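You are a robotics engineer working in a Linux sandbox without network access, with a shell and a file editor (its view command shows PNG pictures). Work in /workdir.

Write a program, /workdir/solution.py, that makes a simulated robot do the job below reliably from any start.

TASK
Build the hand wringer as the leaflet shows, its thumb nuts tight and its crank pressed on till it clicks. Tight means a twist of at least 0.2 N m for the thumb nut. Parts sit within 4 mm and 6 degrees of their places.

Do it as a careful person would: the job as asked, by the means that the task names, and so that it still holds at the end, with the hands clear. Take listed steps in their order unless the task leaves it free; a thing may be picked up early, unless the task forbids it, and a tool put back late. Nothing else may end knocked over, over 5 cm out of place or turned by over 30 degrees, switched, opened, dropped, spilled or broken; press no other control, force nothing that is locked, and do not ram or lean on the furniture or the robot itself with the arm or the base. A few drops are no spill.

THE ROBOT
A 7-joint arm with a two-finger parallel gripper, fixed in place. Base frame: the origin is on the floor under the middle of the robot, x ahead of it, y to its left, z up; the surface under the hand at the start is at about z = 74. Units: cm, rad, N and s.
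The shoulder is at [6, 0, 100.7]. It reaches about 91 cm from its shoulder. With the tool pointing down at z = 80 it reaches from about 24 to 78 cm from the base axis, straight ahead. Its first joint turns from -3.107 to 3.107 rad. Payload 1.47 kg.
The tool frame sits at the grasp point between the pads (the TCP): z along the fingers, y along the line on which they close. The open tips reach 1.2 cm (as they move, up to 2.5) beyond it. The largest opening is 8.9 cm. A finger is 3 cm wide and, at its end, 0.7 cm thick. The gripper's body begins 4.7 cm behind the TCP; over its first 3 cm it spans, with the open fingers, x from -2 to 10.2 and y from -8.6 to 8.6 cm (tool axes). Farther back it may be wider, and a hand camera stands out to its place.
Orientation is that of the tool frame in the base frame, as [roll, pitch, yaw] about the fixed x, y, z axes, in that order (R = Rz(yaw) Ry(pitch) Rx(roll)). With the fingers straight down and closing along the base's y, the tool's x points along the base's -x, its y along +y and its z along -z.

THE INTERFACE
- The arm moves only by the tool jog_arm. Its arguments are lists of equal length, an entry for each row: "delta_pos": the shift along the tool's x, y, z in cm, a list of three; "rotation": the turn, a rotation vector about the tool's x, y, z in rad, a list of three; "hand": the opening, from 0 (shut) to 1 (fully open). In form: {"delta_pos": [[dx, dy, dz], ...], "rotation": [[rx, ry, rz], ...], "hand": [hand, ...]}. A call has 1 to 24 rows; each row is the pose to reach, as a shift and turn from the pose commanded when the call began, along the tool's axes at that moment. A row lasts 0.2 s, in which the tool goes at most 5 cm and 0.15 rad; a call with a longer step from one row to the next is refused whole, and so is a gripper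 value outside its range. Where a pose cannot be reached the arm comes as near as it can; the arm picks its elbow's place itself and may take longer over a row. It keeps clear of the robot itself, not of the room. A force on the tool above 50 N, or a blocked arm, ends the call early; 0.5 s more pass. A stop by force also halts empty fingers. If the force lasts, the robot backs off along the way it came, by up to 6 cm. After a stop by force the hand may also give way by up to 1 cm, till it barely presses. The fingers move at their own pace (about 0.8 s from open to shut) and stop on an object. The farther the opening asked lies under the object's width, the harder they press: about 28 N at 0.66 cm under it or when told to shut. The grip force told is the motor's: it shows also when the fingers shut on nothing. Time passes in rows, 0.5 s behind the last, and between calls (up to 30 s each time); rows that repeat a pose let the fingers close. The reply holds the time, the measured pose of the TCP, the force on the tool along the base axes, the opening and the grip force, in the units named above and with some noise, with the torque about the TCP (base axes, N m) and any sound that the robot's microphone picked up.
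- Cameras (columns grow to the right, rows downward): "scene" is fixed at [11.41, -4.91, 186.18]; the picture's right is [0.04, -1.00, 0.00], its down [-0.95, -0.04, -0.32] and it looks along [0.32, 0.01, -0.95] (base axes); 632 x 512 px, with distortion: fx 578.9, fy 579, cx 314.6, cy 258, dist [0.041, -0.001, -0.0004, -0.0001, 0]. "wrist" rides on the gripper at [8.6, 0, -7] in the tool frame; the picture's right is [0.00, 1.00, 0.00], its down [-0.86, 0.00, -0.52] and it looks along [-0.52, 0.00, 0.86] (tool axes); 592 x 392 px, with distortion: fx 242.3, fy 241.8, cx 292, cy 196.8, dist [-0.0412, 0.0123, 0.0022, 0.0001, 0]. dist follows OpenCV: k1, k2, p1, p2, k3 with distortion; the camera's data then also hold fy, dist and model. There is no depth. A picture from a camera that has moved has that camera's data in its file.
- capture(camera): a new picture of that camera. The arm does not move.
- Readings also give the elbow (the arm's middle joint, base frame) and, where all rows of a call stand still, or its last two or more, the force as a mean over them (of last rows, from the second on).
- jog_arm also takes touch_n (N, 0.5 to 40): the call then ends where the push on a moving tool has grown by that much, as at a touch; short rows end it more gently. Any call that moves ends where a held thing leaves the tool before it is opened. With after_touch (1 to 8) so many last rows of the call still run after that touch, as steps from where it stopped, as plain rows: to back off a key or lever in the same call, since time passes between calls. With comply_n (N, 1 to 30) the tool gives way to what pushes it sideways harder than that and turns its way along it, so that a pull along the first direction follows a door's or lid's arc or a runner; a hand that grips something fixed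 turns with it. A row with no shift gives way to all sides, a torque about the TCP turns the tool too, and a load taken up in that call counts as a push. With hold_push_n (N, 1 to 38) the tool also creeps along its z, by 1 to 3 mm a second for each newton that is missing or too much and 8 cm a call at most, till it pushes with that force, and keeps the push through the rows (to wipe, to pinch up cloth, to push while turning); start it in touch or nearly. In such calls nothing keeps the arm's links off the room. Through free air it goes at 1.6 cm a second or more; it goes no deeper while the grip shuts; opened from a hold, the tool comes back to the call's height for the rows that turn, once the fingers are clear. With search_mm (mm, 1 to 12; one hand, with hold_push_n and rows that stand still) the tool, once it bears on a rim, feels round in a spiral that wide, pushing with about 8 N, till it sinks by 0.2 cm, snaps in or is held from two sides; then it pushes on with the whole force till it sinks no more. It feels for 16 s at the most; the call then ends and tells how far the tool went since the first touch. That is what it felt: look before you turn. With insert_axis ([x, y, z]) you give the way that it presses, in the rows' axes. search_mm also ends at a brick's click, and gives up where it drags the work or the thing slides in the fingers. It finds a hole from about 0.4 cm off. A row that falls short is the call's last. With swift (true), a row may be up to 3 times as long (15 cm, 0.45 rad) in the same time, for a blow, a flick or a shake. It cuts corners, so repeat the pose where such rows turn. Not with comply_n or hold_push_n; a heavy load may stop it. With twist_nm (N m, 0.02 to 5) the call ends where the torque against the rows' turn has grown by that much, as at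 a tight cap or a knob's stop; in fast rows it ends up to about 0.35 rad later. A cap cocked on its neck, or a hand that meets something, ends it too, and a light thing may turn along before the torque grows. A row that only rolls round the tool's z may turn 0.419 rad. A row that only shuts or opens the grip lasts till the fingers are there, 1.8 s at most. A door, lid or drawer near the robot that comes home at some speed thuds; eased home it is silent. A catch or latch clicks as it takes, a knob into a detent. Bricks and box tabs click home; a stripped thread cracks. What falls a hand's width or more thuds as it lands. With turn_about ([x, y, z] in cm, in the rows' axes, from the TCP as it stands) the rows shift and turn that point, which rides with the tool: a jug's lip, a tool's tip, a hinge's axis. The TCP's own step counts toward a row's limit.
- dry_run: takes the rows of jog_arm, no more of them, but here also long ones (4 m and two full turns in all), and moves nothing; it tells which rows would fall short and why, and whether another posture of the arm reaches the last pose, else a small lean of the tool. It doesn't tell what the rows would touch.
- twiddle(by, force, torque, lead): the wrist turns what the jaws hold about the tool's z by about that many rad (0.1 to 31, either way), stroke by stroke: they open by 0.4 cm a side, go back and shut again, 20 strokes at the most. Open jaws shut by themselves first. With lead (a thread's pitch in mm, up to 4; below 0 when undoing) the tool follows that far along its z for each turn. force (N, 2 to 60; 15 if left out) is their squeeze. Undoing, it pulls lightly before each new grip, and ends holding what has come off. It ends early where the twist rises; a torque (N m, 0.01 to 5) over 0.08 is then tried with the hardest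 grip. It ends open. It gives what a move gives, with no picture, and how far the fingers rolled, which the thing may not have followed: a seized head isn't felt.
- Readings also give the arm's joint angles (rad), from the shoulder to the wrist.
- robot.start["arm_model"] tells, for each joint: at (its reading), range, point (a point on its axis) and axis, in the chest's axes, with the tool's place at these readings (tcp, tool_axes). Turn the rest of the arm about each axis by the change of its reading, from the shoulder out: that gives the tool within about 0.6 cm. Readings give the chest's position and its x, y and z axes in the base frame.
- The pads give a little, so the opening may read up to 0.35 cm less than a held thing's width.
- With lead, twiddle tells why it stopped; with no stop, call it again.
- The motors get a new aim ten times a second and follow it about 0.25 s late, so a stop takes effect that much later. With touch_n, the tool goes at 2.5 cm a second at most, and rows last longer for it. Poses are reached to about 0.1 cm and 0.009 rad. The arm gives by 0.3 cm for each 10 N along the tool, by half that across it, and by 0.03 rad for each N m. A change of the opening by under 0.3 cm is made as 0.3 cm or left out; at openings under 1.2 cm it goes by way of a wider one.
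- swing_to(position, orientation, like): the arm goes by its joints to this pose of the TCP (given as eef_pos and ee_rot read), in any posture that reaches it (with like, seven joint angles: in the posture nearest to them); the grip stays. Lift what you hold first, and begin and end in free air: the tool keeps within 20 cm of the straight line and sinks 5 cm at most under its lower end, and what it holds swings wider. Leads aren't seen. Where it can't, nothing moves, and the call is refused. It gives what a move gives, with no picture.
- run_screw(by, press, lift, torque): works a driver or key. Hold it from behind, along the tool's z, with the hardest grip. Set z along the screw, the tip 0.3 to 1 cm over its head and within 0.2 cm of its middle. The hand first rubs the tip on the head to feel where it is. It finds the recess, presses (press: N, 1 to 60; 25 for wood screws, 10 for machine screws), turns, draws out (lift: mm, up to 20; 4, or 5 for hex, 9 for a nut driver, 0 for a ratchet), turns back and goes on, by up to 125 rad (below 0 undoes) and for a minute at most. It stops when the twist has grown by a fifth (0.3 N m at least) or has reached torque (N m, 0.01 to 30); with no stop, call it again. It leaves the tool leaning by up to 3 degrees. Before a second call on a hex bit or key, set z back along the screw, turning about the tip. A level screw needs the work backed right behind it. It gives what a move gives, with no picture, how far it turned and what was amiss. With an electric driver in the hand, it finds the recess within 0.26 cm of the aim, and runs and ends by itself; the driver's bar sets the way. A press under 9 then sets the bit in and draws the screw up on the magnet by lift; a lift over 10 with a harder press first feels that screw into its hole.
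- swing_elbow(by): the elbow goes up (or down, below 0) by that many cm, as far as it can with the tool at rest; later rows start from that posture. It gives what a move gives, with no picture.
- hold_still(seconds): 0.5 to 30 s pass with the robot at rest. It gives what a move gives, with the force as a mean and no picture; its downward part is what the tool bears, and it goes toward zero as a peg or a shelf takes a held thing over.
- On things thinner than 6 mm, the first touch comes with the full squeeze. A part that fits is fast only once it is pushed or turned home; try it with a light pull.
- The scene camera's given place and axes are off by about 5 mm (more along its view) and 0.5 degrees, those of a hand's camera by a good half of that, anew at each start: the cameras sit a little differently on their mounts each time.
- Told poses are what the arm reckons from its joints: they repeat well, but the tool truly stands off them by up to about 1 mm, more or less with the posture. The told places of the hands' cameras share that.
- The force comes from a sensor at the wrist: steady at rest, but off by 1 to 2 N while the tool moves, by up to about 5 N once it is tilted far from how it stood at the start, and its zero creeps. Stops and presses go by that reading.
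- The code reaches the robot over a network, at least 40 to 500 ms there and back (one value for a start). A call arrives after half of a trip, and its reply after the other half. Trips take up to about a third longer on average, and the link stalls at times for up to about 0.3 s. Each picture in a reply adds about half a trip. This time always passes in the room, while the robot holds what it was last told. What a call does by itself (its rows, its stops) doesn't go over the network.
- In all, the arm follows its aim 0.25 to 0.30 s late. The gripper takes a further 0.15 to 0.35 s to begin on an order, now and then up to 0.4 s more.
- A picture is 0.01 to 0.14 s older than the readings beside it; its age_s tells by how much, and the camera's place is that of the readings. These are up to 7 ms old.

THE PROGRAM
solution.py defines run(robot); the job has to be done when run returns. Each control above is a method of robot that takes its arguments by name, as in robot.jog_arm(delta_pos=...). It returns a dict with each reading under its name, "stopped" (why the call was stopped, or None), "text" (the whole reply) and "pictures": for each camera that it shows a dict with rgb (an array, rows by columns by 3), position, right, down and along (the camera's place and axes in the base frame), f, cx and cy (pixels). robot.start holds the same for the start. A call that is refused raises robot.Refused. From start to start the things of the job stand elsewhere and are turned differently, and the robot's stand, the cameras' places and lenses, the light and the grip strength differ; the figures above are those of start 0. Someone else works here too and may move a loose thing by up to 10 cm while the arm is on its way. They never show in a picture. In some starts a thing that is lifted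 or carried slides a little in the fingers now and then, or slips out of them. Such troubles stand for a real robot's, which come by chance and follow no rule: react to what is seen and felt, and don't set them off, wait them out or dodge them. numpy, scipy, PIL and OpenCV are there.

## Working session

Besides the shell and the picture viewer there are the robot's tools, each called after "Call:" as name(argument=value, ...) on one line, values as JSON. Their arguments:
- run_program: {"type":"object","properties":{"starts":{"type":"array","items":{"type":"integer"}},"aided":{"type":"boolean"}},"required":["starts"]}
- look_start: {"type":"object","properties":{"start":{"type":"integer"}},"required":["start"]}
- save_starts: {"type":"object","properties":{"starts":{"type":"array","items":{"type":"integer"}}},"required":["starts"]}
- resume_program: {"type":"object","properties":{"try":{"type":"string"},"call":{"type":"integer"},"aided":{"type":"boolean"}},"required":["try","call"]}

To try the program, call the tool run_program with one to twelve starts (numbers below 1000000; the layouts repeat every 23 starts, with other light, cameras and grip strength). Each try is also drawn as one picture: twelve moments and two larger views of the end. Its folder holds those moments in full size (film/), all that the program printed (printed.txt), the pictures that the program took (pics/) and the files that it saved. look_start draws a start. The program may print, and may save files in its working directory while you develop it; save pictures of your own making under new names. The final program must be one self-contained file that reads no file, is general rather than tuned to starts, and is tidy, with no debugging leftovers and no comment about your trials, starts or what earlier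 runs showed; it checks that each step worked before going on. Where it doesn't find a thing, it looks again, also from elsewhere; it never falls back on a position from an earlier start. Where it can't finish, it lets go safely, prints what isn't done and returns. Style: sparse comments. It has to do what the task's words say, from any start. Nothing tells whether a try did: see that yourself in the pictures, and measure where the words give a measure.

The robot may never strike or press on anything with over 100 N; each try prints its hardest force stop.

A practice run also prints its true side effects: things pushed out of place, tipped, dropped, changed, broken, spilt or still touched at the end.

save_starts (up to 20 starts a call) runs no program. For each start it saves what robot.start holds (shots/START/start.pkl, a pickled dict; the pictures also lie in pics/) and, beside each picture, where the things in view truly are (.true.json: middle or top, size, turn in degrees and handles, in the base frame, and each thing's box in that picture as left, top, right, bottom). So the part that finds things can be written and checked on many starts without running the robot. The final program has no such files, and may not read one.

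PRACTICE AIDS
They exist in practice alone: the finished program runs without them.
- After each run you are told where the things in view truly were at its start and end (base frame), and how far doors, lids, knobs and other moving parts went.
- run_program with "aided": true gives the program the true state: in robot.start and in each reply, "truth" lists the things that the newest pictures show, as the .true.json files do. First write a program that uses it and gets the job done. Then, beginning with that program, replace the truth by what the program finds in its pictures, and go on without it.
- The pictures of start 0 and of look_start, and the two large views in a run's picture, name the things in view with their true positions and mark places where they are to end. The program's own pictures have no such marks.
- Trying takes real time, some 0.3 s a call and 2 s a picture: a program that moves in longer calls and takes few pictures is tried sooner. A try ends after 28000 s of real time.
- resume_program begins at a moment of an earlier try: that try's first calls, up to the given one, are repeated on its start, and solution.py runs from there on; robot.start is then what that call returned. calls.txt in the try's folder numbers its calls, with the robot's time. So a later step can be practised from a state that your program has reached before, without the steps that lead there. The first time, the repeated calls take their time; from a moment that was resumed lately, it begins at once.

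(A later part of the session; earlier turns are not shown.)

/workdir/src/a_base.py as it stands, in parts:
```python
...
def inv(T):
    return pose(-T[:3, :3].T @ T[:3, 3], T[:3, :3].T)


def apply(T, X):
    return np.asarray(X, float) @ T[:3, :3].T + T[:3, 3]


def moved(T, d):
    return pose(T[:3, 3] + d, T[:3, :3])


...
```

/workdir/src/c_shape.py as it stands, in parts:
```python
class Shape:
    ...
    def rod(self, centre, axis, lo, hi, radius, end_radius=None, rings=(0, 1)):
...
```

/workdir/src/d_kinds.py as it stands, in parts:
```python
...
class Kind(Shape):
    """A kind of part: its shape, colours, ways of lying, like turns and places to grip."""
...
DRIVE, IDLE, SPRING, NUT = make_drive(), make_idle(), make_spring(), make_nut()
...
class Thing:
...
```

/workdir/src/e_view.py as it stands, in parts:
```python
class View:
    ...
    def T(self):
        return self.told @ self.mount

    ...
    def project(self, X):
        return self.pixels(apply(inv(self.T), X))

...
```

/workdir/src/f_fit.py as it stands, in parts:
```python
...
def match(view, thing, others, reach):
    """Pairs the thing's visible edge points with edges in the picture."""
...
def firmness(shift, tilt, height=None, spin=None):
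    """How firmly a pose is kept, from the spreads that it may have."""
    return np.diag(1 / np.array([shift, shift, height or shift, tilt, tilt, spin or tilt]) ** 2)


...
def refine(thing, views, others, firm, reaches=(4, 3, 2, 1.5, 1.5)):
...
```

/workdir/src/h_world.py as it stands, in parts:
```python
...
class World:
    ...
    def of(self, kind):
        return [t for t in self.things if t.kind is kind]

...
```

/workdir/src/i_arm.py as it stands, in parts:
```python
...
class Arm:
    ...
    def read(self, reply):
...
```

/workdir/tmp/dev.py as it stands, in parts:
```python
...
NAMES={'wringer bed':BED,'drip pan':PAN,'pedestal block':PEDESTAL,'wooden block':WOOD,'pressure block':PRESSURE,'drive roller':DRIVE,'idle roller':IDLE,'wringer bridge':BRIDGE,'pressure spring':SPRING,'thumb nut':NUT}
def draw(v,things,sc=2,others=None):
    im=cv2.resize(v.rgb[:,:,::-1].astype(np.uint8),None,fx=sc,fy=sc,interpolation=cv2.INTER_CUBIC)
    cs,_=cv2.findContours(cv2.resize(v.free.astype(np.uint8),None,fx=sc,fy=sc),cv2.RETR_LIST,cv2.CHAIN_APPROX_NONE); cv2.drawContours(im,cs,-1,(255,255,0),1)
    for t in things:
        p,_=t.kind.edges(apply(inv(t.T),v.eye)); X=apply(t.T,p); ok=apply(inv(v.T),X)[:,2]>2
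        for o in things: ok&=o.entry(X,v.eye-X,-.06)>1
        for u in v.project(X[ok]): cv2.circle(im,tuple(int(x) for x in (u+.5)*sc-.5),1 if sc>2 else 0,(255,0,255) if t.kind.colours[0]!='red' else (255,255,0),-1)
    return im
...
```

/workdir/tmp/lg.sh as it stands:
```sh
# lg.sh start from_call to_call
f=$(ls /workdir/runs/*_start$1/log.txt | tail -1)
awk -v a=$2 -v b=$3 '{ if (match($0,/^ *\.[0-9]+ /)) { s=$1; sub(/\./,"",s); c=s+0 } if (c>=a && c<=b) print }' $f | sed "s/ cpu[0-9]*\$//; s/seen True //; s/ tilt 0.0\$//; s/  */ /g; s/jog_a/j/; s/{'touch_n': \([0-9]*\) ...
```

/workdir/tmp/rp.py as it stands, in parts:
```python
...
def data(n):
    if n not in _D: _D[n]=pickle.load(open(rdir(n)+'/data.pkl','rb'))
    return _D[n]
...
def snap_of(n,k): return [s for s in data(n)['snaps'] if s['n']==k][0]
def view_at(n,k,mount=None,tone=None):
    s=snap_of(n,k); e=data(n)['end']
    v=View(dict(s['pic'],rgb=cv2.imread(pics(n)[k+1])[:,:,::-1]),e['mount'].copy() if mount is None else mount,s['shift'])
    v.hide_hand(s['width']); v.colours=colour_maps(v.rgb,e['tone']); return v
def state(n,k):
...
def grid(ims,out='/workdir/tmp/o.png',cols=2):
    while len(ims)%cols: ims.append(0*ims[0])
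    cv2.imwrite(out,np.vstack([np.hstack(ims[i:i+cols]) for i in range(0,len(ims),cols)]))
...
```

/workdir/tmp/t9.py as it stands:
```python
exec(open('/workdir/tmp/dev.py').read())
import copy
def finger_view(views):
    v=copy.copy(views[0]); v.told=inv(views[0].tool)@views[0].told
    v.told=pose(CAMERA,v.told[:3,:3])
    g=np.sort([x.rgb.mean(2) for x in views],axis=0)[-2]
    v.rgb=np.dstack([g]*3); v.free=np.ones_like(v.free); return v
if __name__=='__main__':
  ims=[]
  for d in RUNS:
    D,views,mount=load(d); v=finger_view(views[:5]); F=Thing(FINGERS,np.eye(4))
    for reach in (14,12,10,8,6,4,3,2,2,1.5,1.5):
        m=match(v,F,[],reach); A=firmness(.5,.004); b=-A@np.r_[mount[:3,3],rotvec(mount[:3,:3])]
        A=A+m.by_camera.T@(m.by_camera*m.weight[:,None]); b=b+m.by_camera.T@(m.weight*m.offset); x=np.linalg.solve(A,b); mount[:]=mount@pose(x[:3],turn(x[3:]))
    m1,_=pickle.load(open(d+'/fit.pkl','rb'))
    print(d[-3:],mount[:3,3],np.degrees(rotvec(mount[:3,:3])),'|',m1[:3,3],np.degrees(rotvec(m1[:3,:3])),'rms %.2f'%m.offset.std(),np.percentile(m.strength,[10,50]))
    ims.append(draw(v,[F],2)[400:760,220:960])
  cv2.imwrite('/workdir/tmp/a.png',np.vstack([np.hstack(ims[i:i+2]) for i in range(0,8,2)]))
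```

```bash
cd /workdir; grep -nE 'STEP|lower False|screw_on False|!!' runs/018_start240/log.txt | cut -c1-110; echo; grep -nE 'STEP|lower False|!!' runs/018_start236/log.txt | cut -c1-110; grep -h -m3 'as far along' -r runs/018_start240/calls.txt runs/018_start240/printed.txt | head; head -c 1200 runs/018_start240/calls.txt; grep -rh "as far along" tmp/*.txt runs/00*/printed.txt runs/01[0-4]*/*.txt 2>/dev/null | head -2 | cut -c1-900
```

```text
44:STEP drip pan [0.  0.  2.1] call 17
87:STEP pedestal block [-11.5   0.    2.1] call 42
126:STEP pedestal block [11.5  0.   2.1] call 68
166:STEP drive roller [0.  0.  7.1] call 95
210:STEP wooden block [-11.5   0.    7.1] call 121
248:STEP wooden block [11.5  0.   7.1] call 146
288:STEP idle roller [ 0.   0.  11.2] call 173
323:STEP pressure block [-11.5    0.    11.15] call 195
355:  lower False left [0.1  0.08 0.49] cpu0
364:  lower False left [-0.03  0.11  5.79] cpu0
373:  lower False left [ 0.08 -0.07  5.93] cpu0
390:STEP pressure block [11.5   0.   11.15] call 237
424:  lower False left [0.05 0.12 0.21] cpu0
433:  lower False left [ 0.05 -0.02  6.1 ] cpu0
442:  lower False left [0.04 0.1  5.89] cpu0
451:  lower False left [0.07 0.16 5.87] cpu0
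460:  lower False left [0.01 0.14 6.04] cpu0
477:STEP spring [-11.5  -3.   13. ] call 291
515:STEP spring [11.5  3.  13. ] call 316
553:STEP spring [-11.5   3.   13. ] call 341
583:  lower False left [-0.01  0.    3.8 ] cpu0
592:  lower False left [0.04 0.   3.87] cpu0
609:STEP spring [11.5 -3.  13. ] call 376
648:STEP bridge [ 0.   0.  15.4] call 402
679:  lower False left [0.05 0.06 0.38] cpu0
696:STEP thumb nut [-11.5  -3.   16.2] call 433
740:STEP thumb nut [11.5  3.  16.2] call 464
784:STEP thumb nut [-11.5   3.   16.2] call 495
832:STEP thumb nut [11.5 -3.  16.2] call 530
875:STEP crank [15.   0.   7.1] call 560

46:STEP drip pan [0.  0.  2.1] call 20
89:STEP pedestal block [-11.5   0.    2.1] call 45
126:STEP pedestal block [11.5  0.   2.1] call 69
148: !! mount NoWay a swing was refused: it found no way there; nothing moved
152:   !! set_down NoWay a swing was refused: it found no way there; nothing moved
155: !! set_down NoWay a swing was refused: it found no way there; nothing moved
1 3.6 s swing_to
2 3.9 s capture
3 5.7 s swing_to
4 6.0 s capture
5 7.8 s swing_to
6 8.2 s capture
7 9.8 s swing_to
8 10.2 s capture
9 11.9 s swing_to
10 12.2 s capture
11 12.8 s capture
12 21.4 s swing_to
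13 21.7 s capture
14 25.3 s swing_to
15 25.6 s capture
16 29.1 s swing_to
17 29.4 s capture
18 46.4 s swing_to
19 46.7 s capture
20 49.6 s swing_to
21 50.0 s capture
22 54.1 s jog_arm
23 55.7 s jog_arm
24 56.0 s capture
25 58.7 s jog_arm
26 60.4 s jog_arm
27 62.8 s jog_arm
28 63.1 s capture
29 64.9 s jog_arm
30 67.4 s jog_arm
31 71.0 s swing_to
32 72.1 s jog_arm
33 72.4 s capture
34 74.4 s jog_arm
35 74.7 s capture
36 76.8 s jog_arm
37 77.1 s capture
38 84.2 s jog_arm
39 87.2 s jog_arm
40 89.3 s jog_arm
41 91.8 s jog_arm
42 92.1 s capture
43 94.1 s jog_arm
44 95.2 s jog_arm
45 98.0 s swing_to
46 100.3 s jog_arm
47 100.6 s capture
48 103.5 s swing_to
49 103.8 s capture
50 112.9 s jog_arm
51 114.9 s jog_arm
52 115.3 s capture
53 118.0 s jog_arm
54 119.7 s jog_arm
55 121.8 s jog_arm
56 122.1 s capture
57 123.9 s jog_arm
58 126.1 s jog_arm
59 128.2 s swing_to
60 129.4 s jog_arm
61 129.7 s capture
62 131.4 s jog_arm
63 134.2 s jog_arm
64 140.5 s jog_arm
65 143.2 s jog_arm
66 145.1 s jgo 9.5 [46.88 35.02 78.67] err [0.04 0.18 0.9 ] stopped in row 7: the force on the tool changed by as much as was asked; the commanded pose now lies on the row's line, as far along as the tool got F [-0.1, 1.5, 1.8] [-0.04, -0.03, 0.0] w 7.2 0.1 {'stopped in row 7': "the force on the tool changed by as much as was asked; the commanded pose now lies on the row's line, as far along as the tool got"}
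put 52.7 [39.52  6.86 96.  ] err [ 0.06 -0.02 13.99] stopped in row 5: the force on the tool changed by as much as was asked; the commanded pose now lies on the row's line, as far along as the tool got F [-0.1, -0.1, -2.1] [0.01, -0.01, 0.0] w 2.2 27.7 {'stopped in row 5': "the force on the tool changed by as much as was asked; the commanded pose now lies on the row's line, as far along as the tool got"}
```

```bash
cd /workdir; bash tmp/lg.sh 240 203 236 170; echo ...; bash tmp/lg.sh 240 250 290 170 | grep -vE 'snap|check_load|track_bed'; echo ...; bash tmp/lg.sh 240 356 375 170| grep -vE 'snap|check_load|track_bed'
```

```text
 .203 j 4 [0.85 0.03 4. ] t409 [62.05 10.19 84.89] F [-0.2 0.4 0.3] [-0.06 -0.05 0.0] w 3.52 
 snap #58
 confirm True s0.69 d[ 0.04 -0.11 0. ] a[-0.62 0.04 0.06] terr [ 0.05 -0.17 0.14]
 .205 j 5 [0.99 0.02 4.28] T5 t412 [62.17 10.04 80.48] F [-0.4 0.2 0.3] [-0.04 -0.07 -0.01] w 3.52 
 .206 j 4 [ 0.12 -0.01 0.59] T5 t414 [62.13 10.01 79.86] F [-0.3 -0.1 0.5] [0.0 -0.06 -0.01] w 3.52 
 .207 j 3 [0. 0. 0.] t416 [62.13 10.01 79.86] F [-0.39 0.13 0.42] [-0.02 -0.1 -0.01] w 2.21 
 snap #59
 .209 j 4 [-1. 0.04 -4.9 ] t418 [62.17 10.03 84.87] F [-0.5 0.0 -1.0] [-0.01 -0.07 -0.01] w 2.21 
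 > mount
 .210 j 6 [ -3. 0.13 -14.7 ] t420 [62.12 10.02 99.82] F [0.0 -0.2 -1.1] [0.02 0.0 -0.01] w 2.21 
 .211 swing t422 [38.81 25.85 99.81] F [0.1 -0.5 -0.9] [0.08 -0.01 -0.01] w 2.21 
 .212 j 2 [ 0.63 -0. 2.95] t424 [38.91 25.86 96.87] F [-0.5 -0.2 -0.7] [0.04 -0.09 0.01] w 2.21 
 snap #60
 check_load s0.00 d[-0.02 -0.01 0.03] a[ 0. -0.07 -0.08] terr [0.05 0.1 0.14] tilt 1.0
 track_bed True s0.58 d[-0.01 -0.04 0.01] a[-0. -0. -0.08]
 > to [38.85 25.79 89.97]
 .214 j 3 [0.07 0.02 0.55] t426 [38.86 25.86 96.28] F [-0.22 0.06 -1.05] [-0.01 -0.05 0.02] w 2.21 
 .215 j 10 [ 0.23 -0. 1.08] T5 t428 [38.87 25.85 95.24] F [1.3 2.4 -0.3] [0.06 -0.15 0.02] w 2.21 
 .216 j 5 [ 0.92 -0.01 4.3 ] T8 t431 [38.89 25.89 90.9] F [1.6 2.9 0.0] [0.1 -0.17 0.03] w 2.21 
 .217 j 10 [ 0.23 -0. 1.08] T5 t433 [38.95 25.87 90.46] F [0.1 0.8 0.6] [0.03 -0.07 0.02] w 2.21 row 7: TOUCH; the commanded pose now lies on the rows line as far along a
 lower False left [0.1 0.08 0.49]
 .218 j 7 [-1.3 -0. -6.28] t436 [38.84 25.84 96.91] F [-0.1 -0.1 -1.0] [0.04 -0.03 0.0] w 2.21 
 .219 j 1 [-0.11 -0.04 0.02] t437 [38.74 25.77 96.83] F [-0.2 0.0 -1.1] [0.02 -0.04 0.01] w 2.21 
 snap #61
 check_load s0.00 d[0. 0. 0.] a[ 0.03 -0.03 0.03] terr [0.14 0.04 0.12] tilt 1.0
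 track_bed True s0.62 d[-0.01 -0.02 0.01] a[-0. -0. 0.01]
 > to [38.84 25.77 89.99]
 .221 j 3 [0.08 0. 0.58] t439 [38.77 25.78 96.31] F [-0.3 -0.01 -1.08] [0.01 -0.03 0.01] w 2.21 
 .222 j 10 [ 0.23 -0. 1.08] T5 t441 [38.81 25.88 95.78] F [1.5 1.7 -1.7] [0.18 -0.2 0.03] w 2.21 row 8: TOUCH; the commanded pose now lies on the rows line as far along a
 lower False left [-0.03 0.11 5.79]
 .223 j 2 [-0.22 0. -1.09] t442 [38.72 25.81 96.92] F [-0.3 -0.1 -1.2] [0.02 -0.06 0.02] w 2.21 
 .224 j 1 [-0.06 0.08 0.01] t443 [38.84 25.68 96.87] F [-0.4 0.3 -0.7] [-0.03 -0.09 0.02] w 2.21 
 snap #62
 check_load s0.00 d[-0.01 0. 0.01] a[ 0.04 0.09 -0. ] terr [0.1 0.09 0.11] tilt 1.0
 track_bed True s0.64 d[ 0.01 -0.02 0.01] a[-0. -0. -0.01]
 > to [38.75 25.83 90. ]
 .226 j 3 [ 0.11 -0.1 0.58] t445 [38.67 25.72 96.37] F [-0.36 -0.09 -1.06] [0.02 -0.09 0.01] w 2.21 
 .227 j 10 [ 0.23 -0. 1.08] T5 t448 [38.83 25.76 95.93] F [0.3 1.0 1.7] [0.14 -0.17 0.01] w 2.21 row 9: TOUCH; the commanded pose now lies on the rows line as far along a
 lower False left [ 0.08 -0.07 5.93]
 .228 j 1 [-0.2 0. -0.95] t449 [38.66 25.66 96.79] F [-0.7 0.0 -0.9] [0.03 -0.12 0.02] w 2.21 
 .229 j 1 [ 0.18 0.09 -0.15] t450 [38.88 25.83 96.96] F [-0.6 -0.2 -1.2] [0.04 -0.11 0.02] w 2.21 
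 snap #63
 check_load s0.00 d[ 0.01 -0. 0.04] a[0.03 0.54 0.03] terr [0.07 0.02 0.04]
 track_bed True s0.60 d[-0. -0.02 -0. ] a[-0. -0. -0.02]
 > to [38.96 25.7 90.03]
 .231 j 3 [0.11 0.13 0.56] t452 [38.95 25.75 96.37] F [-0.35 -0.01 -1.07] [0.0 -0.08 0.02] w 2.21 
 .232 j 10 [ 0.24 -0. 1.07] T5 t455 [39.0 25.82 95.35] F [-1.6 2.5 0.4] [0.16 -0.06 0.08] w 2.21 
 .233 j 5 [ 0.96 -0.01 4.29] T8 t458 [39.0 25.86 90.9] F [-1.7 2.4 0.3] [0.15 -0.08 0.08] w 2.21 
 .234 j 10 [ 0.24 -0. 1.07] T5 t460 [38.97 25.84 90.18] F [-1.1 0.7 0.6] [0.08 -0.13 0.04] w 2.21 row 9: TOUCH; the commanded pose now lies on the rows line as far along 
 lower True left [0.01 0.14 0.15]
 .235 j 3 [0. 0. 0.] t462 [39.03 25.75 90.17] F [-0.51 0.24 0.08] [0.0 -0.09 0.03] w 3.65 
 .236 j 4 [-1.46 -0. -6.74] t464 [39.01 25.74 97.07] F [-0.3 0.0 -0.3] [-0.01 -0.05 0.01] w 3.65 
 snap #64
 seated True s0.62 d[0.13 0.11 0.24] a[-0.38 0.38 0.27] terr [ 0.03 -0.01 -0.05]
step done
STEP pressure block [11.5 0. 11.15] call 237
...
 .250 j 4 [0.12 0. 0.59] T5 t489 [53.33 18.82 79.85] F [-0.4 0.1 0.3] [-0.02 -0.08 -0.01] w 3.52 
 .251 j 3 [0. 0. 0.] t491 [53.34 18.82 79.87] F [-0.41 0.0 0.25] [0.01 -0.09 -0.01] w 2.21 
 .253 j 4 [-1.02 -0. -4.89] t493 [53.28 18.79 84.89] F [-0.5 -0.2 -1.1] [0.03 -0.08 -0.02] w 2.21 
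 > mount
 .254 j 6 [ -3.06 -0.01 -14.68] t495 [53.26 18.78 99.76] F [-0.5 0.2 -1.3] [-0.03 -0.07 -0.02] w 2.21 
 .255 swing t497 [19.74 38.69 99.84] F [-0.4 -0.1 -1.3] [0.02 -0.06 0.01] w 2.21 
 .256 j 1 [ 0.63 -0. 2.91] t498 [19.86 38.8 96.93] F [-0.3 0.3 -0.8] [-0.01 -0.07 0.01] w 2.21 
 > to [19.83 38.72 89.98]
 .258 j 3 [ 0.11 -0.01 0.57] t500 [19.85 38.78 96.27] F [-0.34 0.05 -1.13] [0.04 -0.07 0.0] w 2.21 
 .259 j 10 [ 0.24 -0. 1.07] T5 t503 [19.87 38.83 95.23] F [1.4 2.0 -0.1] [0.16 -0.19 0.01] w 2.21 
 .260 j 5 [ 0.97 -0. 4.29] T8 t506 [19.92 38.8 90.86] F [1.4 2.7 -0.1] [0.15 -0.14 0.01] w 2.21 
 .261 j 10 [ 0.24 -0. 1.07] T5 t508 [19.88 38.84 90.19] F [0.4 0.8 0.5] [0.11 -0.11 0.02] w 2.21 row 9: TOUCH; the commanded pose now lies on the rows line as far along a
 lower False left [0.05 0.12 0.21]
 .262 j 7 [-1.41 -0. -6.54] t511 [19.85 38.74 96.84] F [-0.2 0.2 -1.6] [-0.03 -0.04 0.02] w 2.21 
 .263 j 1 [-0.13 0.03 0.03] t512 [19.85 38.61 96.89] F [-0.5 -0.3 -1.0] [0.07 -0.09 0.01] w 2.21 
 > to [19.85 38.78 90.03]
 .265 j 3 [ 0.17 -0.01 0.53] t514 [19.85 38.67 96.31] F [-0.45 -0.09 -0.98] [0.02 -0.1 0.02] w 2.21 
 .266 j 10 [0.26 0. 1.07] T5 t516 [19.9 38.76 96.13] F [0.6 0.7 -0.3] [0.09 -0.09 0.0] w 2.21 row 6: TOUCH; the commanded pose now lies on the rows line as far along as t
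 lower False left [ 0.05 -0.02 6.1 ]
 .267 j 1 [-0.2 0. -0.77] t517 [19.78 38.63 96.91] F [-0.3 0.2 -1.2] [-0.02 -0.06 0.01] w 2.21 
 .268 j 1 [ 0. -0.06 -0. ] t518 [19.77 38.71 96.96] F [-0.4 -0.3 -1.1] [0.05 -0.08 0.01] w 2.21 
 > to [19.74 38.85 90.04]
 .270 j 3 [ 0.12 -0.12 0.57] t520 [19.62 38.7 96.39] F [-0.51 0.0 -1.05] [0.03 -0.1 0.02] w 2.21 
 .271 j 10 [0.46 0.02 1.07] T5 t522 [19.78 38.95 95.93] F [1.4 1.6 0.8] [0.15 -0.21 0.0] w 2.21 row 8: TOUCH; the commanded pose now lies on the rows line as far along as
 lower False left [0.04 0.1 5.89]
 .272 j 2 [-0.24 -0. -0.99] t523 [19.73 38.77 96.88] F [-0.7 -0.1 -1.2] [0.02 -0.11 0.03] w 2.21 
 .273 j 1 [ 0.07 0.08 -0.08] t524 [19.81 38.85 96.98] F [-0.6 -0.1 -1.3] [0.03 -0.09 0.01] w 2.21 
 > to [19.93 38.7 90.05]
 .275 j 3 [0.11 0.13 0.58] t526 [19.87 38.74 96.38] F [-0.49 -0.16 -1.11] [0.01 -0.11 0.03] w 2.21 
 .276 j 10 [0.27 0. 1.07] T5 t529 [20.0 38.86 95.92] F [0.5 1.0 -1.4] [0.1 -0.17 0.01] w 2.21 row 8: TOUCH; the commanded pose now lies on the rows line as far along as t
 lower False left [0.07 0.16 5.87]
 .277 j 2 [-0.25 -0. -1. ] t530 [19.91 38.74 96.9] F [-0.6 -0.1 -1.4] [0.01 -0.09 0.02] w 2.21 
 .278 j 1 [-0.16 -0.09 0.04] t531 [19.76 38.61 96.94] F [-0.5 0.0 -1.3] [-0.01 -0.08 0.02] w 2.21 
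 > to [19.77 38.64 90.07]
 .280 j 3 [ 0.17 -0.01 0.55] t533 [19.81 38.66 96.32] F [-0.44 -0.01 -1.09] [0.0 -0.07 0.02] w 2.21 
 .281 j 10 [0.27 0. 1.07] T5 t535 [19.78 38.78 96.11] F [0.4 0.4 -0.5] [0.1 -0.13 0.01] w 2.21 row 6: TOUCH; the commanded pose now lies on the rows line as far along as 
 lower False left [0.01 0.14 6.04]
 .282 j 1 [-0.2 -0. -0.83] t536 [19.73 38.67 96.91] F [-0.6 -0.1 -1.2] [0.03 -0.1 0.01] w 2.21 
 .283 j 1 [ 0.01 0.06 -0. ] t537 [19.83 38.71 96.96] F [-0.5 0.2 -1.2] [-0.02 -0.09 0.02] w 2.21 
 > to [19.93 38.82 90.07]
 .285 j 3 [0.24 0.04 0.55] t539 [19.95 38.72 96.36] F [-0.34 -0.05 -1.2] [0.04 -0.06 0.01] w 2.21 
 .286 j 10 [0.27 0. 1.07] T5 t542 [19.96 38.85 95.37] F [0.9 3.3 0.1] [0.21 -0.19 0.0] w 2.21 
 .287 j 5 [1.06 0.01 4.27] T8 t545 [19.94 38.86 90.99] F [1.0 3.6 0.5] [0.17 -0.18 0.01] w 2.21 
 .288 j 10 [0.27 0. 1.07] T5 t548 [19.96 38.83 90.22] F [1.0 3.7 -1.0] [0.16 -0.14 -0.01] w 2.21 row 10: TOUCH; the commanded pose now lies on the rows line as far along 
 lower True left [0.03 0.01 0.15]
 .289 j 3 [0. 0. 0.] t549 [19.9 38.7 90.23] F [-0.17 0.49 -0.12] [-0.02 -0.09 0.02] w 3.65 
 .290 j 4 [-1.57 -0.04 -6.72] t551 [19.95 38.8 97.14] F [-0.4 -0.3 -0.2] [0.04 -0.06 0.02] w 3.65 
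 seated True s0.61 d[0.11 0.09 0.18] a[-0.15 0.24 0.09] terr [ 0.02 -0.06 -0.03]
step done
STEP spring [-11.5 -3. 13. ] call 291
...
 .356 j 7 [ 0.03 -0.08 -18. ] t706 [49.8 -1.01 100.27] F [-0.6 0.0 -0.1] [0.01 -0.1 0.0] w 1.52 
 .357 swing t708 [36.68 22.48 100.25] F [-0.4 0.0 -0.1] [0.0 -0.06 0.0] w 1.52 
 .358 j 2 [-0.01 -0. 4.83] t710 [36.63 22.57 95.46] F [-0.7 -0.2 0.0] [0.04 -0.11 0.0] w 1.52 
 > to [36.64 22.52 90.28]
 .360 j 3 [-0. 0.02 0.65] t712 [36.63 22.58 94.77] F [-0.68 -0.03 0.15] [0.0 -0.09 -0.01] w 1.52 
 .361 j 10 [-0.01 -0. 1.1 ] T5 t714 [36.63 22.52 94.08] F [-0.5 0.0 0.2] [0.01 -0.08 0.0] w 1.52 row 9: TOUCH; the commanded pose now lies on the rows line as far along a
 lower False left [-0.01 0. 3.8 ]
 .362 j 2 [ 0. 0. -1.25] t716 [36.67 22.53 95.42] F [-0.5 -0.3 -0.1] [0.05 -0.08 0.0] w 1.52 
 .363 j 1 [0.01 0. 0. ] t717 [36.67 22.53 95.41] F [-0.8 -0.4 0.0] [0.07 -0.13 -0.01] w 1.52 
 > to [36.62 22.51 90.23]
 .365 j 3 [-0.03 -0.01 0.64] t719 [36.64 22.52 94.74] F [-0.56 -0.1 0.04] [0.03 -0.12 0.0] w 1.52 
 .366 j 10 [-0.01 -0. 1.1 ] T5 t722 [36.66 22.51 94.1] F [-0.6 -0.1 0.1] [0.02 -0.1 -0.01] w 1.52 row 9: TOUCH; the commanded pose now lies on the rows line as far along 
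 lower False left [0.04 0. 3.87]
 .367 j 2 [ 0.02 0. -1.18] t723 [36.68 22.53 95.31] F [-1.0 0.0 0.0] [0.0 -0.15 -0.01] w 1.52 
 .368 j 1 [-0.02 -0.04 -0. ] t724 [36.61 22.47 95.31] F [-0.6 -0.1 -0.1] [0.03 -0.09 -0.01] w 1.47 
 > to [36.52 22.57 90.2 ]
 .370 j 3 [-0.02 -0.11 0.63] t726 [36.52 22.56 94.63] F [-0.64 -0.08 0.14] [0.01 -0.11 0.0] w 1.47 
 .371 j 10 [-0.02 -0. 1.1 ] T5 t729 [36.51 22.55 93.58] F [-0.7 0.1 0.4] [0.0 -0.11 0.0] w 1.47 
 .372 j 3 [-0.04 -0. 2.55] T8 t730 [36.53 22.54 91.03] F [-0.6 -0.1 0.1] [0.03 -0.1 0.0] w 1.47 
 .373 j 10 [-0.02 -0. 1.1 ] T5 t733 [36.57 22.53 90.23] F [-1.0 -0.3 0.9] [0.04 -0.14 0.01] w 1.47 row 10: TOUCH; the commanded pose now lies on the rows line as far alon
 lower True left [ 0.05 -0.04 0.03]
 .374 j 3 [0. 0. 0.] t735 [36.57 22.54 90.23] F [-0.78 -0.12 0.42] [0.01 -0.12 0.0] w 2.88 
 .375 j 4 [ 0.1 0.01 -6. ] t737 [36.49 22.6 96.28] F [-0.8 -0.3 -0.1] [0.05 -0.13 0.0] w 2.88 
 seated True s0.48 d[-0.01 0.02 0.03] a[-1.73 0.22 0. ] terr [ 0.13 -0.06 -0.02]
step done
STEP spring [11.5 -3. 13. ] call 376
```

```bash
cd /workdir; export OMP_NUM_THREADS=1 OPENBLAS_NUM_THREADS=1; cat tmp/ba.py | head -60; cat > tmp/t16.py <<'E'
exec(open('/workdir/tmp/rp.py').read())
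ims=[]
for n in (233,240):
  for s in data(n)['snaps']:
    if s['todo'] in (17,14) and s['by'] in ('visit','confirm'):
        print(n,s['n'],s['by'],s['todo'])
E
python3 tmp/t16.py
```

```text
__name__='x'
exec(open('/workdir/tmp/t9.py').read())
import ast
SRC=open('/workdir/src/d_kinds.py').read()
FIX={'make_bed':{14.5,6.5,.6,.4},'make_pan':{.5,8.98,2.82},'make_block':{.3,4.15},'make_pressure':{},'make_roller':{.5},'make_bridge':{.4,.8,4.2,7.5,.7,2.6},'make_spring':{.2},'make_nut':{.2},'make_crank':{.25},'make_fingers':{.1,4.7,5.1,1.1,.8,1.2,1.0,0.0},'make_leaflet':None,'make_board':None,'make_drive':{},'make_idle':{},'make_wood':{},'make_pedestal':{}}
P={}
for f in ast.parse(SRC).body:
    if isinstance(f,ast.FunctionDef) and FIX.get(f.name) is not None:
        for c in ast.walk(f):
            if isinstance(c,ast.Constant) and isinstance(c.value,float) and c.value not in FIX[f.name]: P[(f.name,c.value)]=c.value
keys=list(P); theta=np.array([P[k] for k in keys])
def build(theta):
    tree=ast.parse(SRC); val=dict(zip(keys,theta))
    for f in tree.body:
        if isinstance(f,ast.FunctionDef):
            for c in ast.walk(f):
                if isinstance(c,ast.Constant) and isinstance(c.value,float) and (f.name,c.value) in val: c.value=float(val[(f.name,c.value)])
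    g=dict(globals()); exec(compile(tree,'k','exec'),g)
    return {k.name:k for k in g['PARTS']+g['SCENERY']+[g['BED'],g['FINGERS']]}
def match2(view,thing,others,reach,dk):
    eye=apply(inv(thing.T),view.eye); points,tangents=thing.kind.edges(eye)
    X,tangents=apply(thing.T,points),tangents@thing.T[:3,:3].T; Q=apply(inv(view.T),X)
    keep=np.flatnonzero(view.inside(view.pixels(Q))&(Q[:,2]>2))
    for other in [thing]+in_front(view,thing,others):
        if len(keep): keep=keep[other.entry(X[keep],view.eye-X[keep],-.06 if other is thing else 0.)>1]
    if len(keep)<6: return None
    m=match(view,thing,others,reach); Jd=np.zeros((len(keep),len(keys)))
    for j,k2 in dk[thing.kind.name]:
        p2=k2.edges(eye)[0]
        if len(p2)==len(points): Jd[:,j]=((p2-points)[keep]@thing.T[:3,:3].T*m.by_thing[:,:3]).sum(1)/1e-5
    return m,Jd
K=build(theta); sets=[]
for d in RUNS:
    D,views,mount=load(d)
    for v in views: v.rgb=v.rgb.astype(np.uint8)
    fv=finger_view(views[:5]); fv.rgb=fv.rgb.astype(np.float32); F=Thing(FINGERS,np.eye(4))
    for reach in (14,12,10,8,6,4,3,2,2,1.5,1.5):
        m=match(fv,F,[],reach); A=firmness(.5,.004); b=-A@np.r_[mount[:3,3],rotvec(mount[:3,:3])]
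        A=A+m.by_camera.T@(m.by_camera*m.weight[:,None]); b=b+m.by_camera.T@(m.weight*m.offset); x=np.linalg.solve(A,b); mount[:]=mount@pose(x[:3],turn(x[3:]))
    mount[2,3]-=.1
    _,f2=pickle.load(open(d+'/fit2.pkl','rb')); things=[]
    for t in D['seen']:
        k=NAMES.get(t['name'])
        if k is None: continue
        R=rz(math.radians(t['yaw']))
        if k in(DRIVE,IDLE): R=R@rz(math.pi/2)
        elif t['tilt']>1: continue
        things.append(Thing(K[k.name],pose(np.array(t['centre'])-R@k.middle,R)))
    for nm,T in f2:
        if nm=='crank' or (nm=='thumb nut' and T[2,2]>.99 and not any(np.linalg.norm(T[:3,3]-t.T[:3,3])<2 for t in things)):
            things.append(Thing(K[nm],T)); things[-1].weak=True
    for t in things: t.home=t.T
    sets.append((d,views,fv,mount,things))
for it,reach in enumerate((3,2.5,2,2,1.5,1.5,1.5)):
    K=build(theta); dk={n:[] for n in K}
    for j in range(len(keys)):
        t2=theta.copy(); t2[j]+=1e-5; K2=build(t2)
        for n in K:
            a,b=K[n].edges(np.array([9.,8,70]))[0],K2[n].edges(np.array([9.,8,70]))[0]
            if a.shape==b.shape and np.abs(a-b).max()>1e-9: dk[n].append((j,K2[n]))
233 24 visit 17
233 25 visit 17
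233 26 confirm 17
233 44 visit 14
233 45 visit 14
233 46 confirm 14
240 24 visit 17
240 25 visit 17
240 26 confirm 17
240 44 visit 14
240 45 visit 14
240 46 confirm 14
```

```bash
cd /workdir; export OMP_NUM_THREADS=1 OPENBLAS_NUM_THREADS=1; cat > tmp/t16.py <<'E'
exec(open('/workdir/tmp/rp.py').read())
ims=[]
for n,k,kind in ((233,24,DRIVE),(233,25,DRIVE),(240,44,IDLE),(240,45,IDLE)):
    v=view_at(n,k); s=snap_of(n,k); j=state(n,k+1 if k%2 else k+2)
    t=j.world.of(kind)[0]; tr=[x for x in s['truth'] if NAMES.get(x['name']) is kind][0]
    print(tr['centre'],tr['size'],t.middle,t.T[:3,0])
    t.T=moved(t.T,(np.array(tr['centre'])-t.middle))
    for x in (-11,11.5):
        im=draw(v,[t],7); im0=draw(v,[],7); u=v.project(apply(t.T,(x,0,0)))*7
        ims.append(np.hstack([cv2.getRectSubPix(i,(400,330),tuple(map(float,u))) for i in (im0,im)]))
grid(ims)
E
python3 tmp/t16.py
```

```text
[46.9, 29.2, 76.9] [4.0, 4.0, 29.3] [46.78 29.21 76.91] [ 1.   -0.01 -0.  ]
[46.9, 29.2, 76.9] [4.0, 4.0, 29.3] [46.78 29.21 76.91] [ 1.   -0.01 -0.  ]
[13.1, 58.5, 76.9] [4.0, 4.0, 26.0] [13.   58.4  76.97] [0.71 0.7  0.  ]
[13.1, 58.5, 76.9] [4.0, 4.0, 26.0] [13.   58.4  76.97] [0.71 0.7  0.  ]
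```

View /workdir/tmp/o.png

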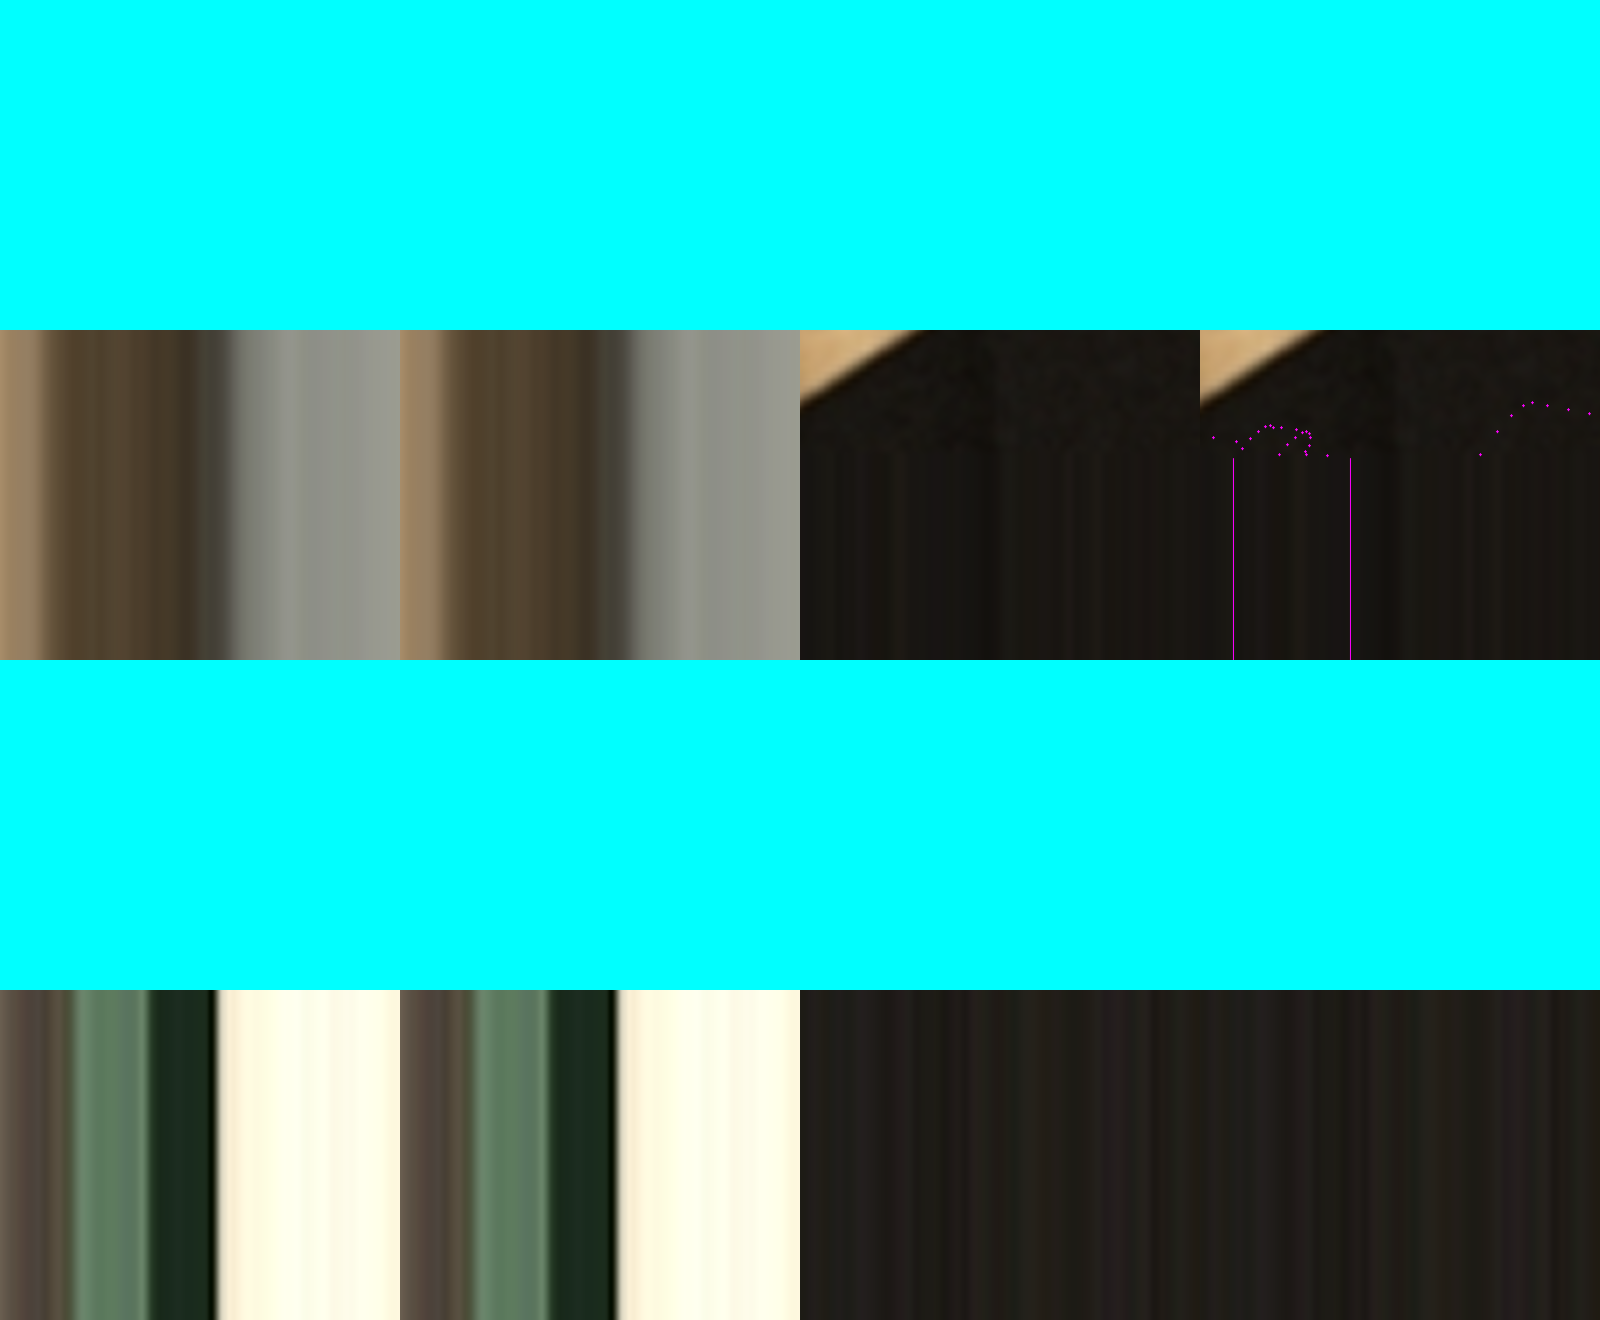

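```bash
cd /workdir; export OMP_NUM_THREADS=1 OPENBLAS_NUM_THREADS=1; cat > tmp/t16.py <<'E'
exec(open('/workdir/tmp/rp.py').read())
ims=[]
for n,todo,kind in ((233,16,DRIVE),(240,13,IDLE)):
  ks=[s['n'] for s in data(n)['snaps'] if s['todo']==todo][:3]
  for k in ks[:2]:
    v=view_at(n,k); s=snap_of(n,k); j=state(n,ks[2])
    t=j.world.of(kind)[0]; tr=[x for x in s['truth'] if NAMES.get(x['name']) is kind][0]
    print(k,tr['centre'],tr['size'],t.middle,t.T[:3,0])
    t.T=moved(t.T,(np.array(tr['centre'])-t.middle))
    for x in (-11,11.5):
        im=draw(v,[t],5); im0=draw(v,[],5); u=v.project(apply(t.T,(x,0,0)))*5
        ims.append(np.hstack([cv2.getRectSubPix(i,(330,270),tuple(map(float,u))) for i in (im0,im)]))
grid(ims)
E
python3 tmp/t16.py
```

```text
30 [46.9, 29.2, 76.9] [4.0, 4.0, 29.3] [46.74 29.22 76.9 ] [ 1.   -0.01 -0.  ]
31 [46.9, 29.2, 76.9] [4.0, 4.0, 29.3] [46.74 29.22 76.9 ] [ 1.   -0.01 -0.  ]
50 [13.1, 58.5, 76.9] [4.0, 4.0, 26.0] [13.   58.42 76.9 ] [0.71 0.7  0.  ]
51 [13.1, 58.5, 76.9] [4.0, 4.0, 26.0] [13.   58.42 76.9 ] [0.71 0.7  0.  ]
```

View /workdir/tmp/o.png

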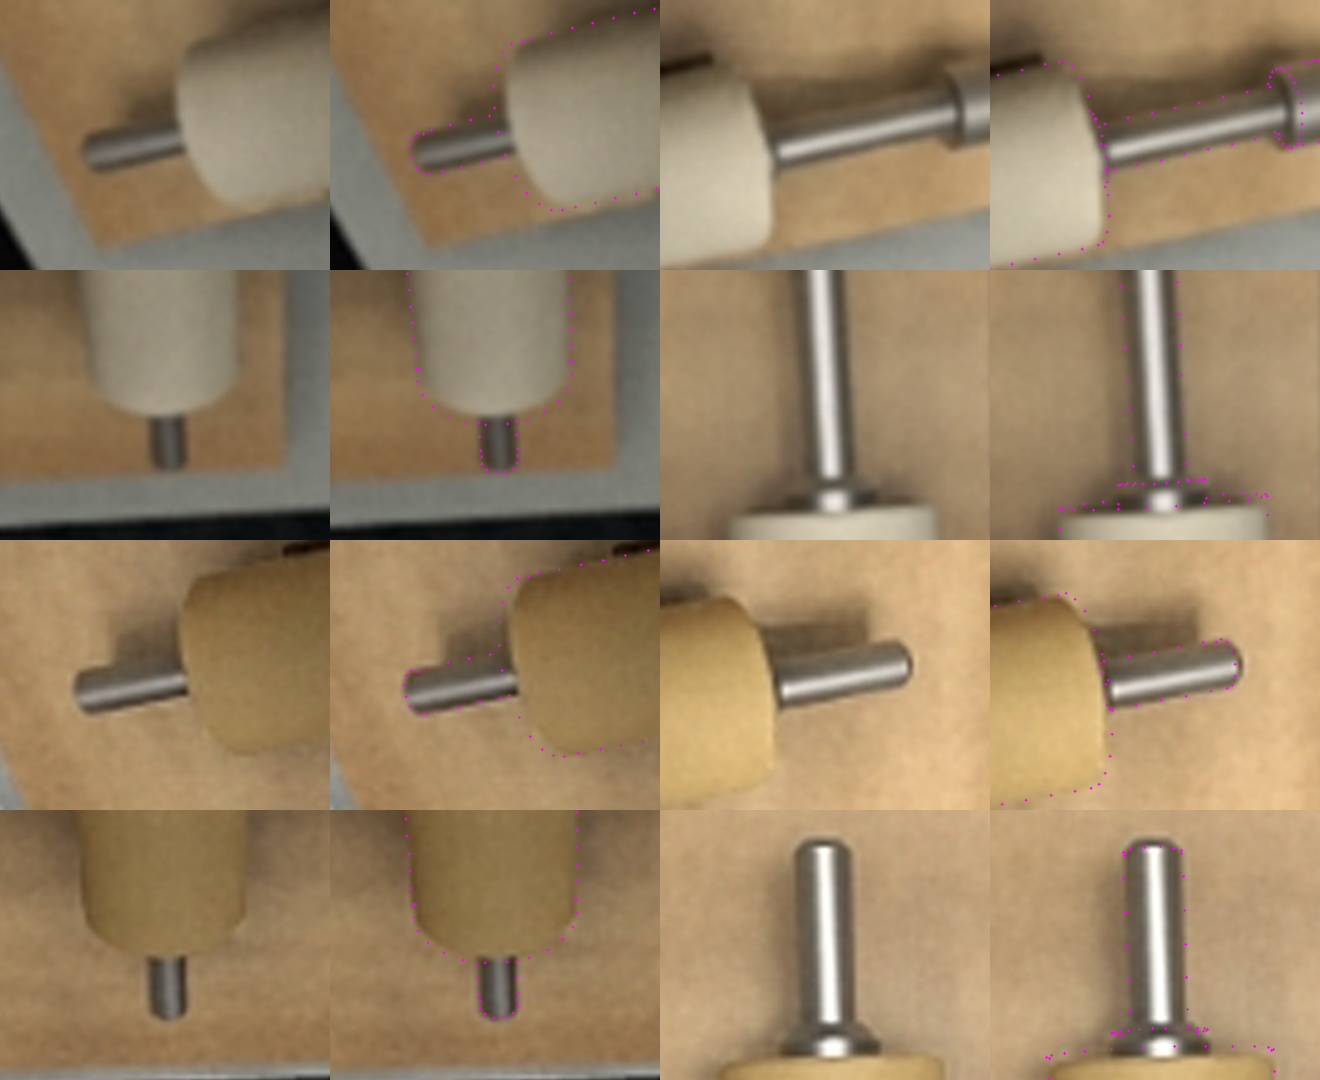

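```bash
cd /workdir; export OMP_NUM_THREADS=1 OPENBLAS_NUM_THREADS=1; cat > tmp/t17.py <<'E'
exec(open('/workdir/tmp/rp.py').read())
def mk(p,drive):
    a,r,s,sr,e,de,c0,c1=p
    k=Kind('x',1,'pale',0.5,axis=0)
    k.rod((0,0,0),0,-a,a,r)
    k.rod((0,0,0),0,-s,s,sr,rings=())
    k.rod((0,0,0),0,-e,de if drive else e,0.5)
    if drive: k.rod((0,0,0),0,c0,c1,0.85)
    return k
sets=[]
for n in (233,240):
  for todo,kind in ((16,DRIVE),(13,IDLE),(15,IDLE),(6,IDLE),(19,DRIVE),(19,IDLE)):
    ss=[s for s in data(n)['snaps'] if s['todo']==todo and s['by'] in('visit','confirm') and not any(t[4] for t in s['things'])][-3:]
    if todo in(15,6): continue
    j=state(n,ss[-1]['n']); t=j.world.of(kind)[0]; tr=[x for s in ss for x in s['truth'] if NAMES.get(x['name']) is kind][0]
    vs=[view_at(n,s['n']) for s in ss]
    sets.append((n,kind,vs,moved(t.T,np.array(tr['centre'])-t.middle),[o for o in j.world.things if o is not t]))
for n in (230,236):
  for kind in (DRIVE,IDLE):
    ss=[s for s in data(n)['snaps'] if s['todo']==19 and s['by'] in('visit','confirm')][8:11]
    j=state(n,ss[-1]['n']); t=j.world.of(kind)[0]; tr=[x for s in ss for x in s['truth'] if NAMES.get(x['name']) is kind][0]
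    sets.append((n,kind,[view_at(n,s['n']) for s in ss],moved(t.T,np.array(tr['centre'])-t.middle),[o for o in j.world.things if o is not t]))
def ev(p,show=False):
    tot=0; errs=[]
    for n,kind,vs,T,others in sets:
        k=mk(p,kind is DRIVE); t=Thing(k,T)
        refine(t,vs,others,firmness(1,.002,.05,.2),(3,2,1.5,1.5)); h=c=0
        for v in vs:
            m=match(v,t,others,1.5)
            if m: h+=(m.strength**2/(m.strength**2+100)*np.exp(-(m.offset/.9)**2)).sum(); c+=len(m.offset)
        tot+=h/c; errs.append((inv(T)@t.T)[0,3])
    if show: print(np.array(p),round(tot/len(sets),3),np.array(errs))
    return tot/len(sets)
p=np.array([9.68,1.98,10.1,.75,12.87,16.35,14.2,15.0]); ev([9.84,2,10.19,.84,12.87,16.35,14.2,15],1); best=ev(p,1)
for step in (.08,.04,.02):
  for i in range(8):
    for sg in (1,-1):
        while 1:
            q=p.copy(); q[i]+=sg*step; e=ev(q)
            if e>best+2e-4: best,p=e,q
            else: break
  ev(p,1)
E
time python3 tmp/t17.py
```

```text
[ 9.84  2.   10.19  0.84 12.87 16.35 14.2  15.  ] 0.719 [-0.06  0.   -0.06 -0.01 -0.07 -0.02 -0.02  0.   -0.03  0.02 -0.08  0.03]
[ 9.68  1.98 10.1   0.75 12.87 16.35 14.2  15.  ] 0.707 [ 0.03 -0.04  0.04 -0.04  0.    0.01 -0.   -0.01  0.    0.    0.05  0.04]
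[ 9.68  1.98 10.1   0.91 12.87 16.19 14.28 15.16] 0.718 [ 0.02 -0.04  0.03 -0.04  0.02  0.01  0.04 -0.01  0.03  0.    0.06  0.04]
[ 9.64  1.98 10.22  0.91 12.83 16.19 14.28 15.16] 0.723 [ 0.03 -0.03  0.01 -0.03  0.04  0.03  0.06  0.03  0.02 -0.    0.08 -0.  ]
[ 9.66  2.   10.22  0.91 12.85 16.19 14.28 15.16] 0.746 [ 0.03 -0.03  0.02 -0.04  0.03  0.02  0.06  0.01  0.03  0.01  0.07  0.03]
real	0m27.515s
user	0m26.785s
sys	0m0.447s
```

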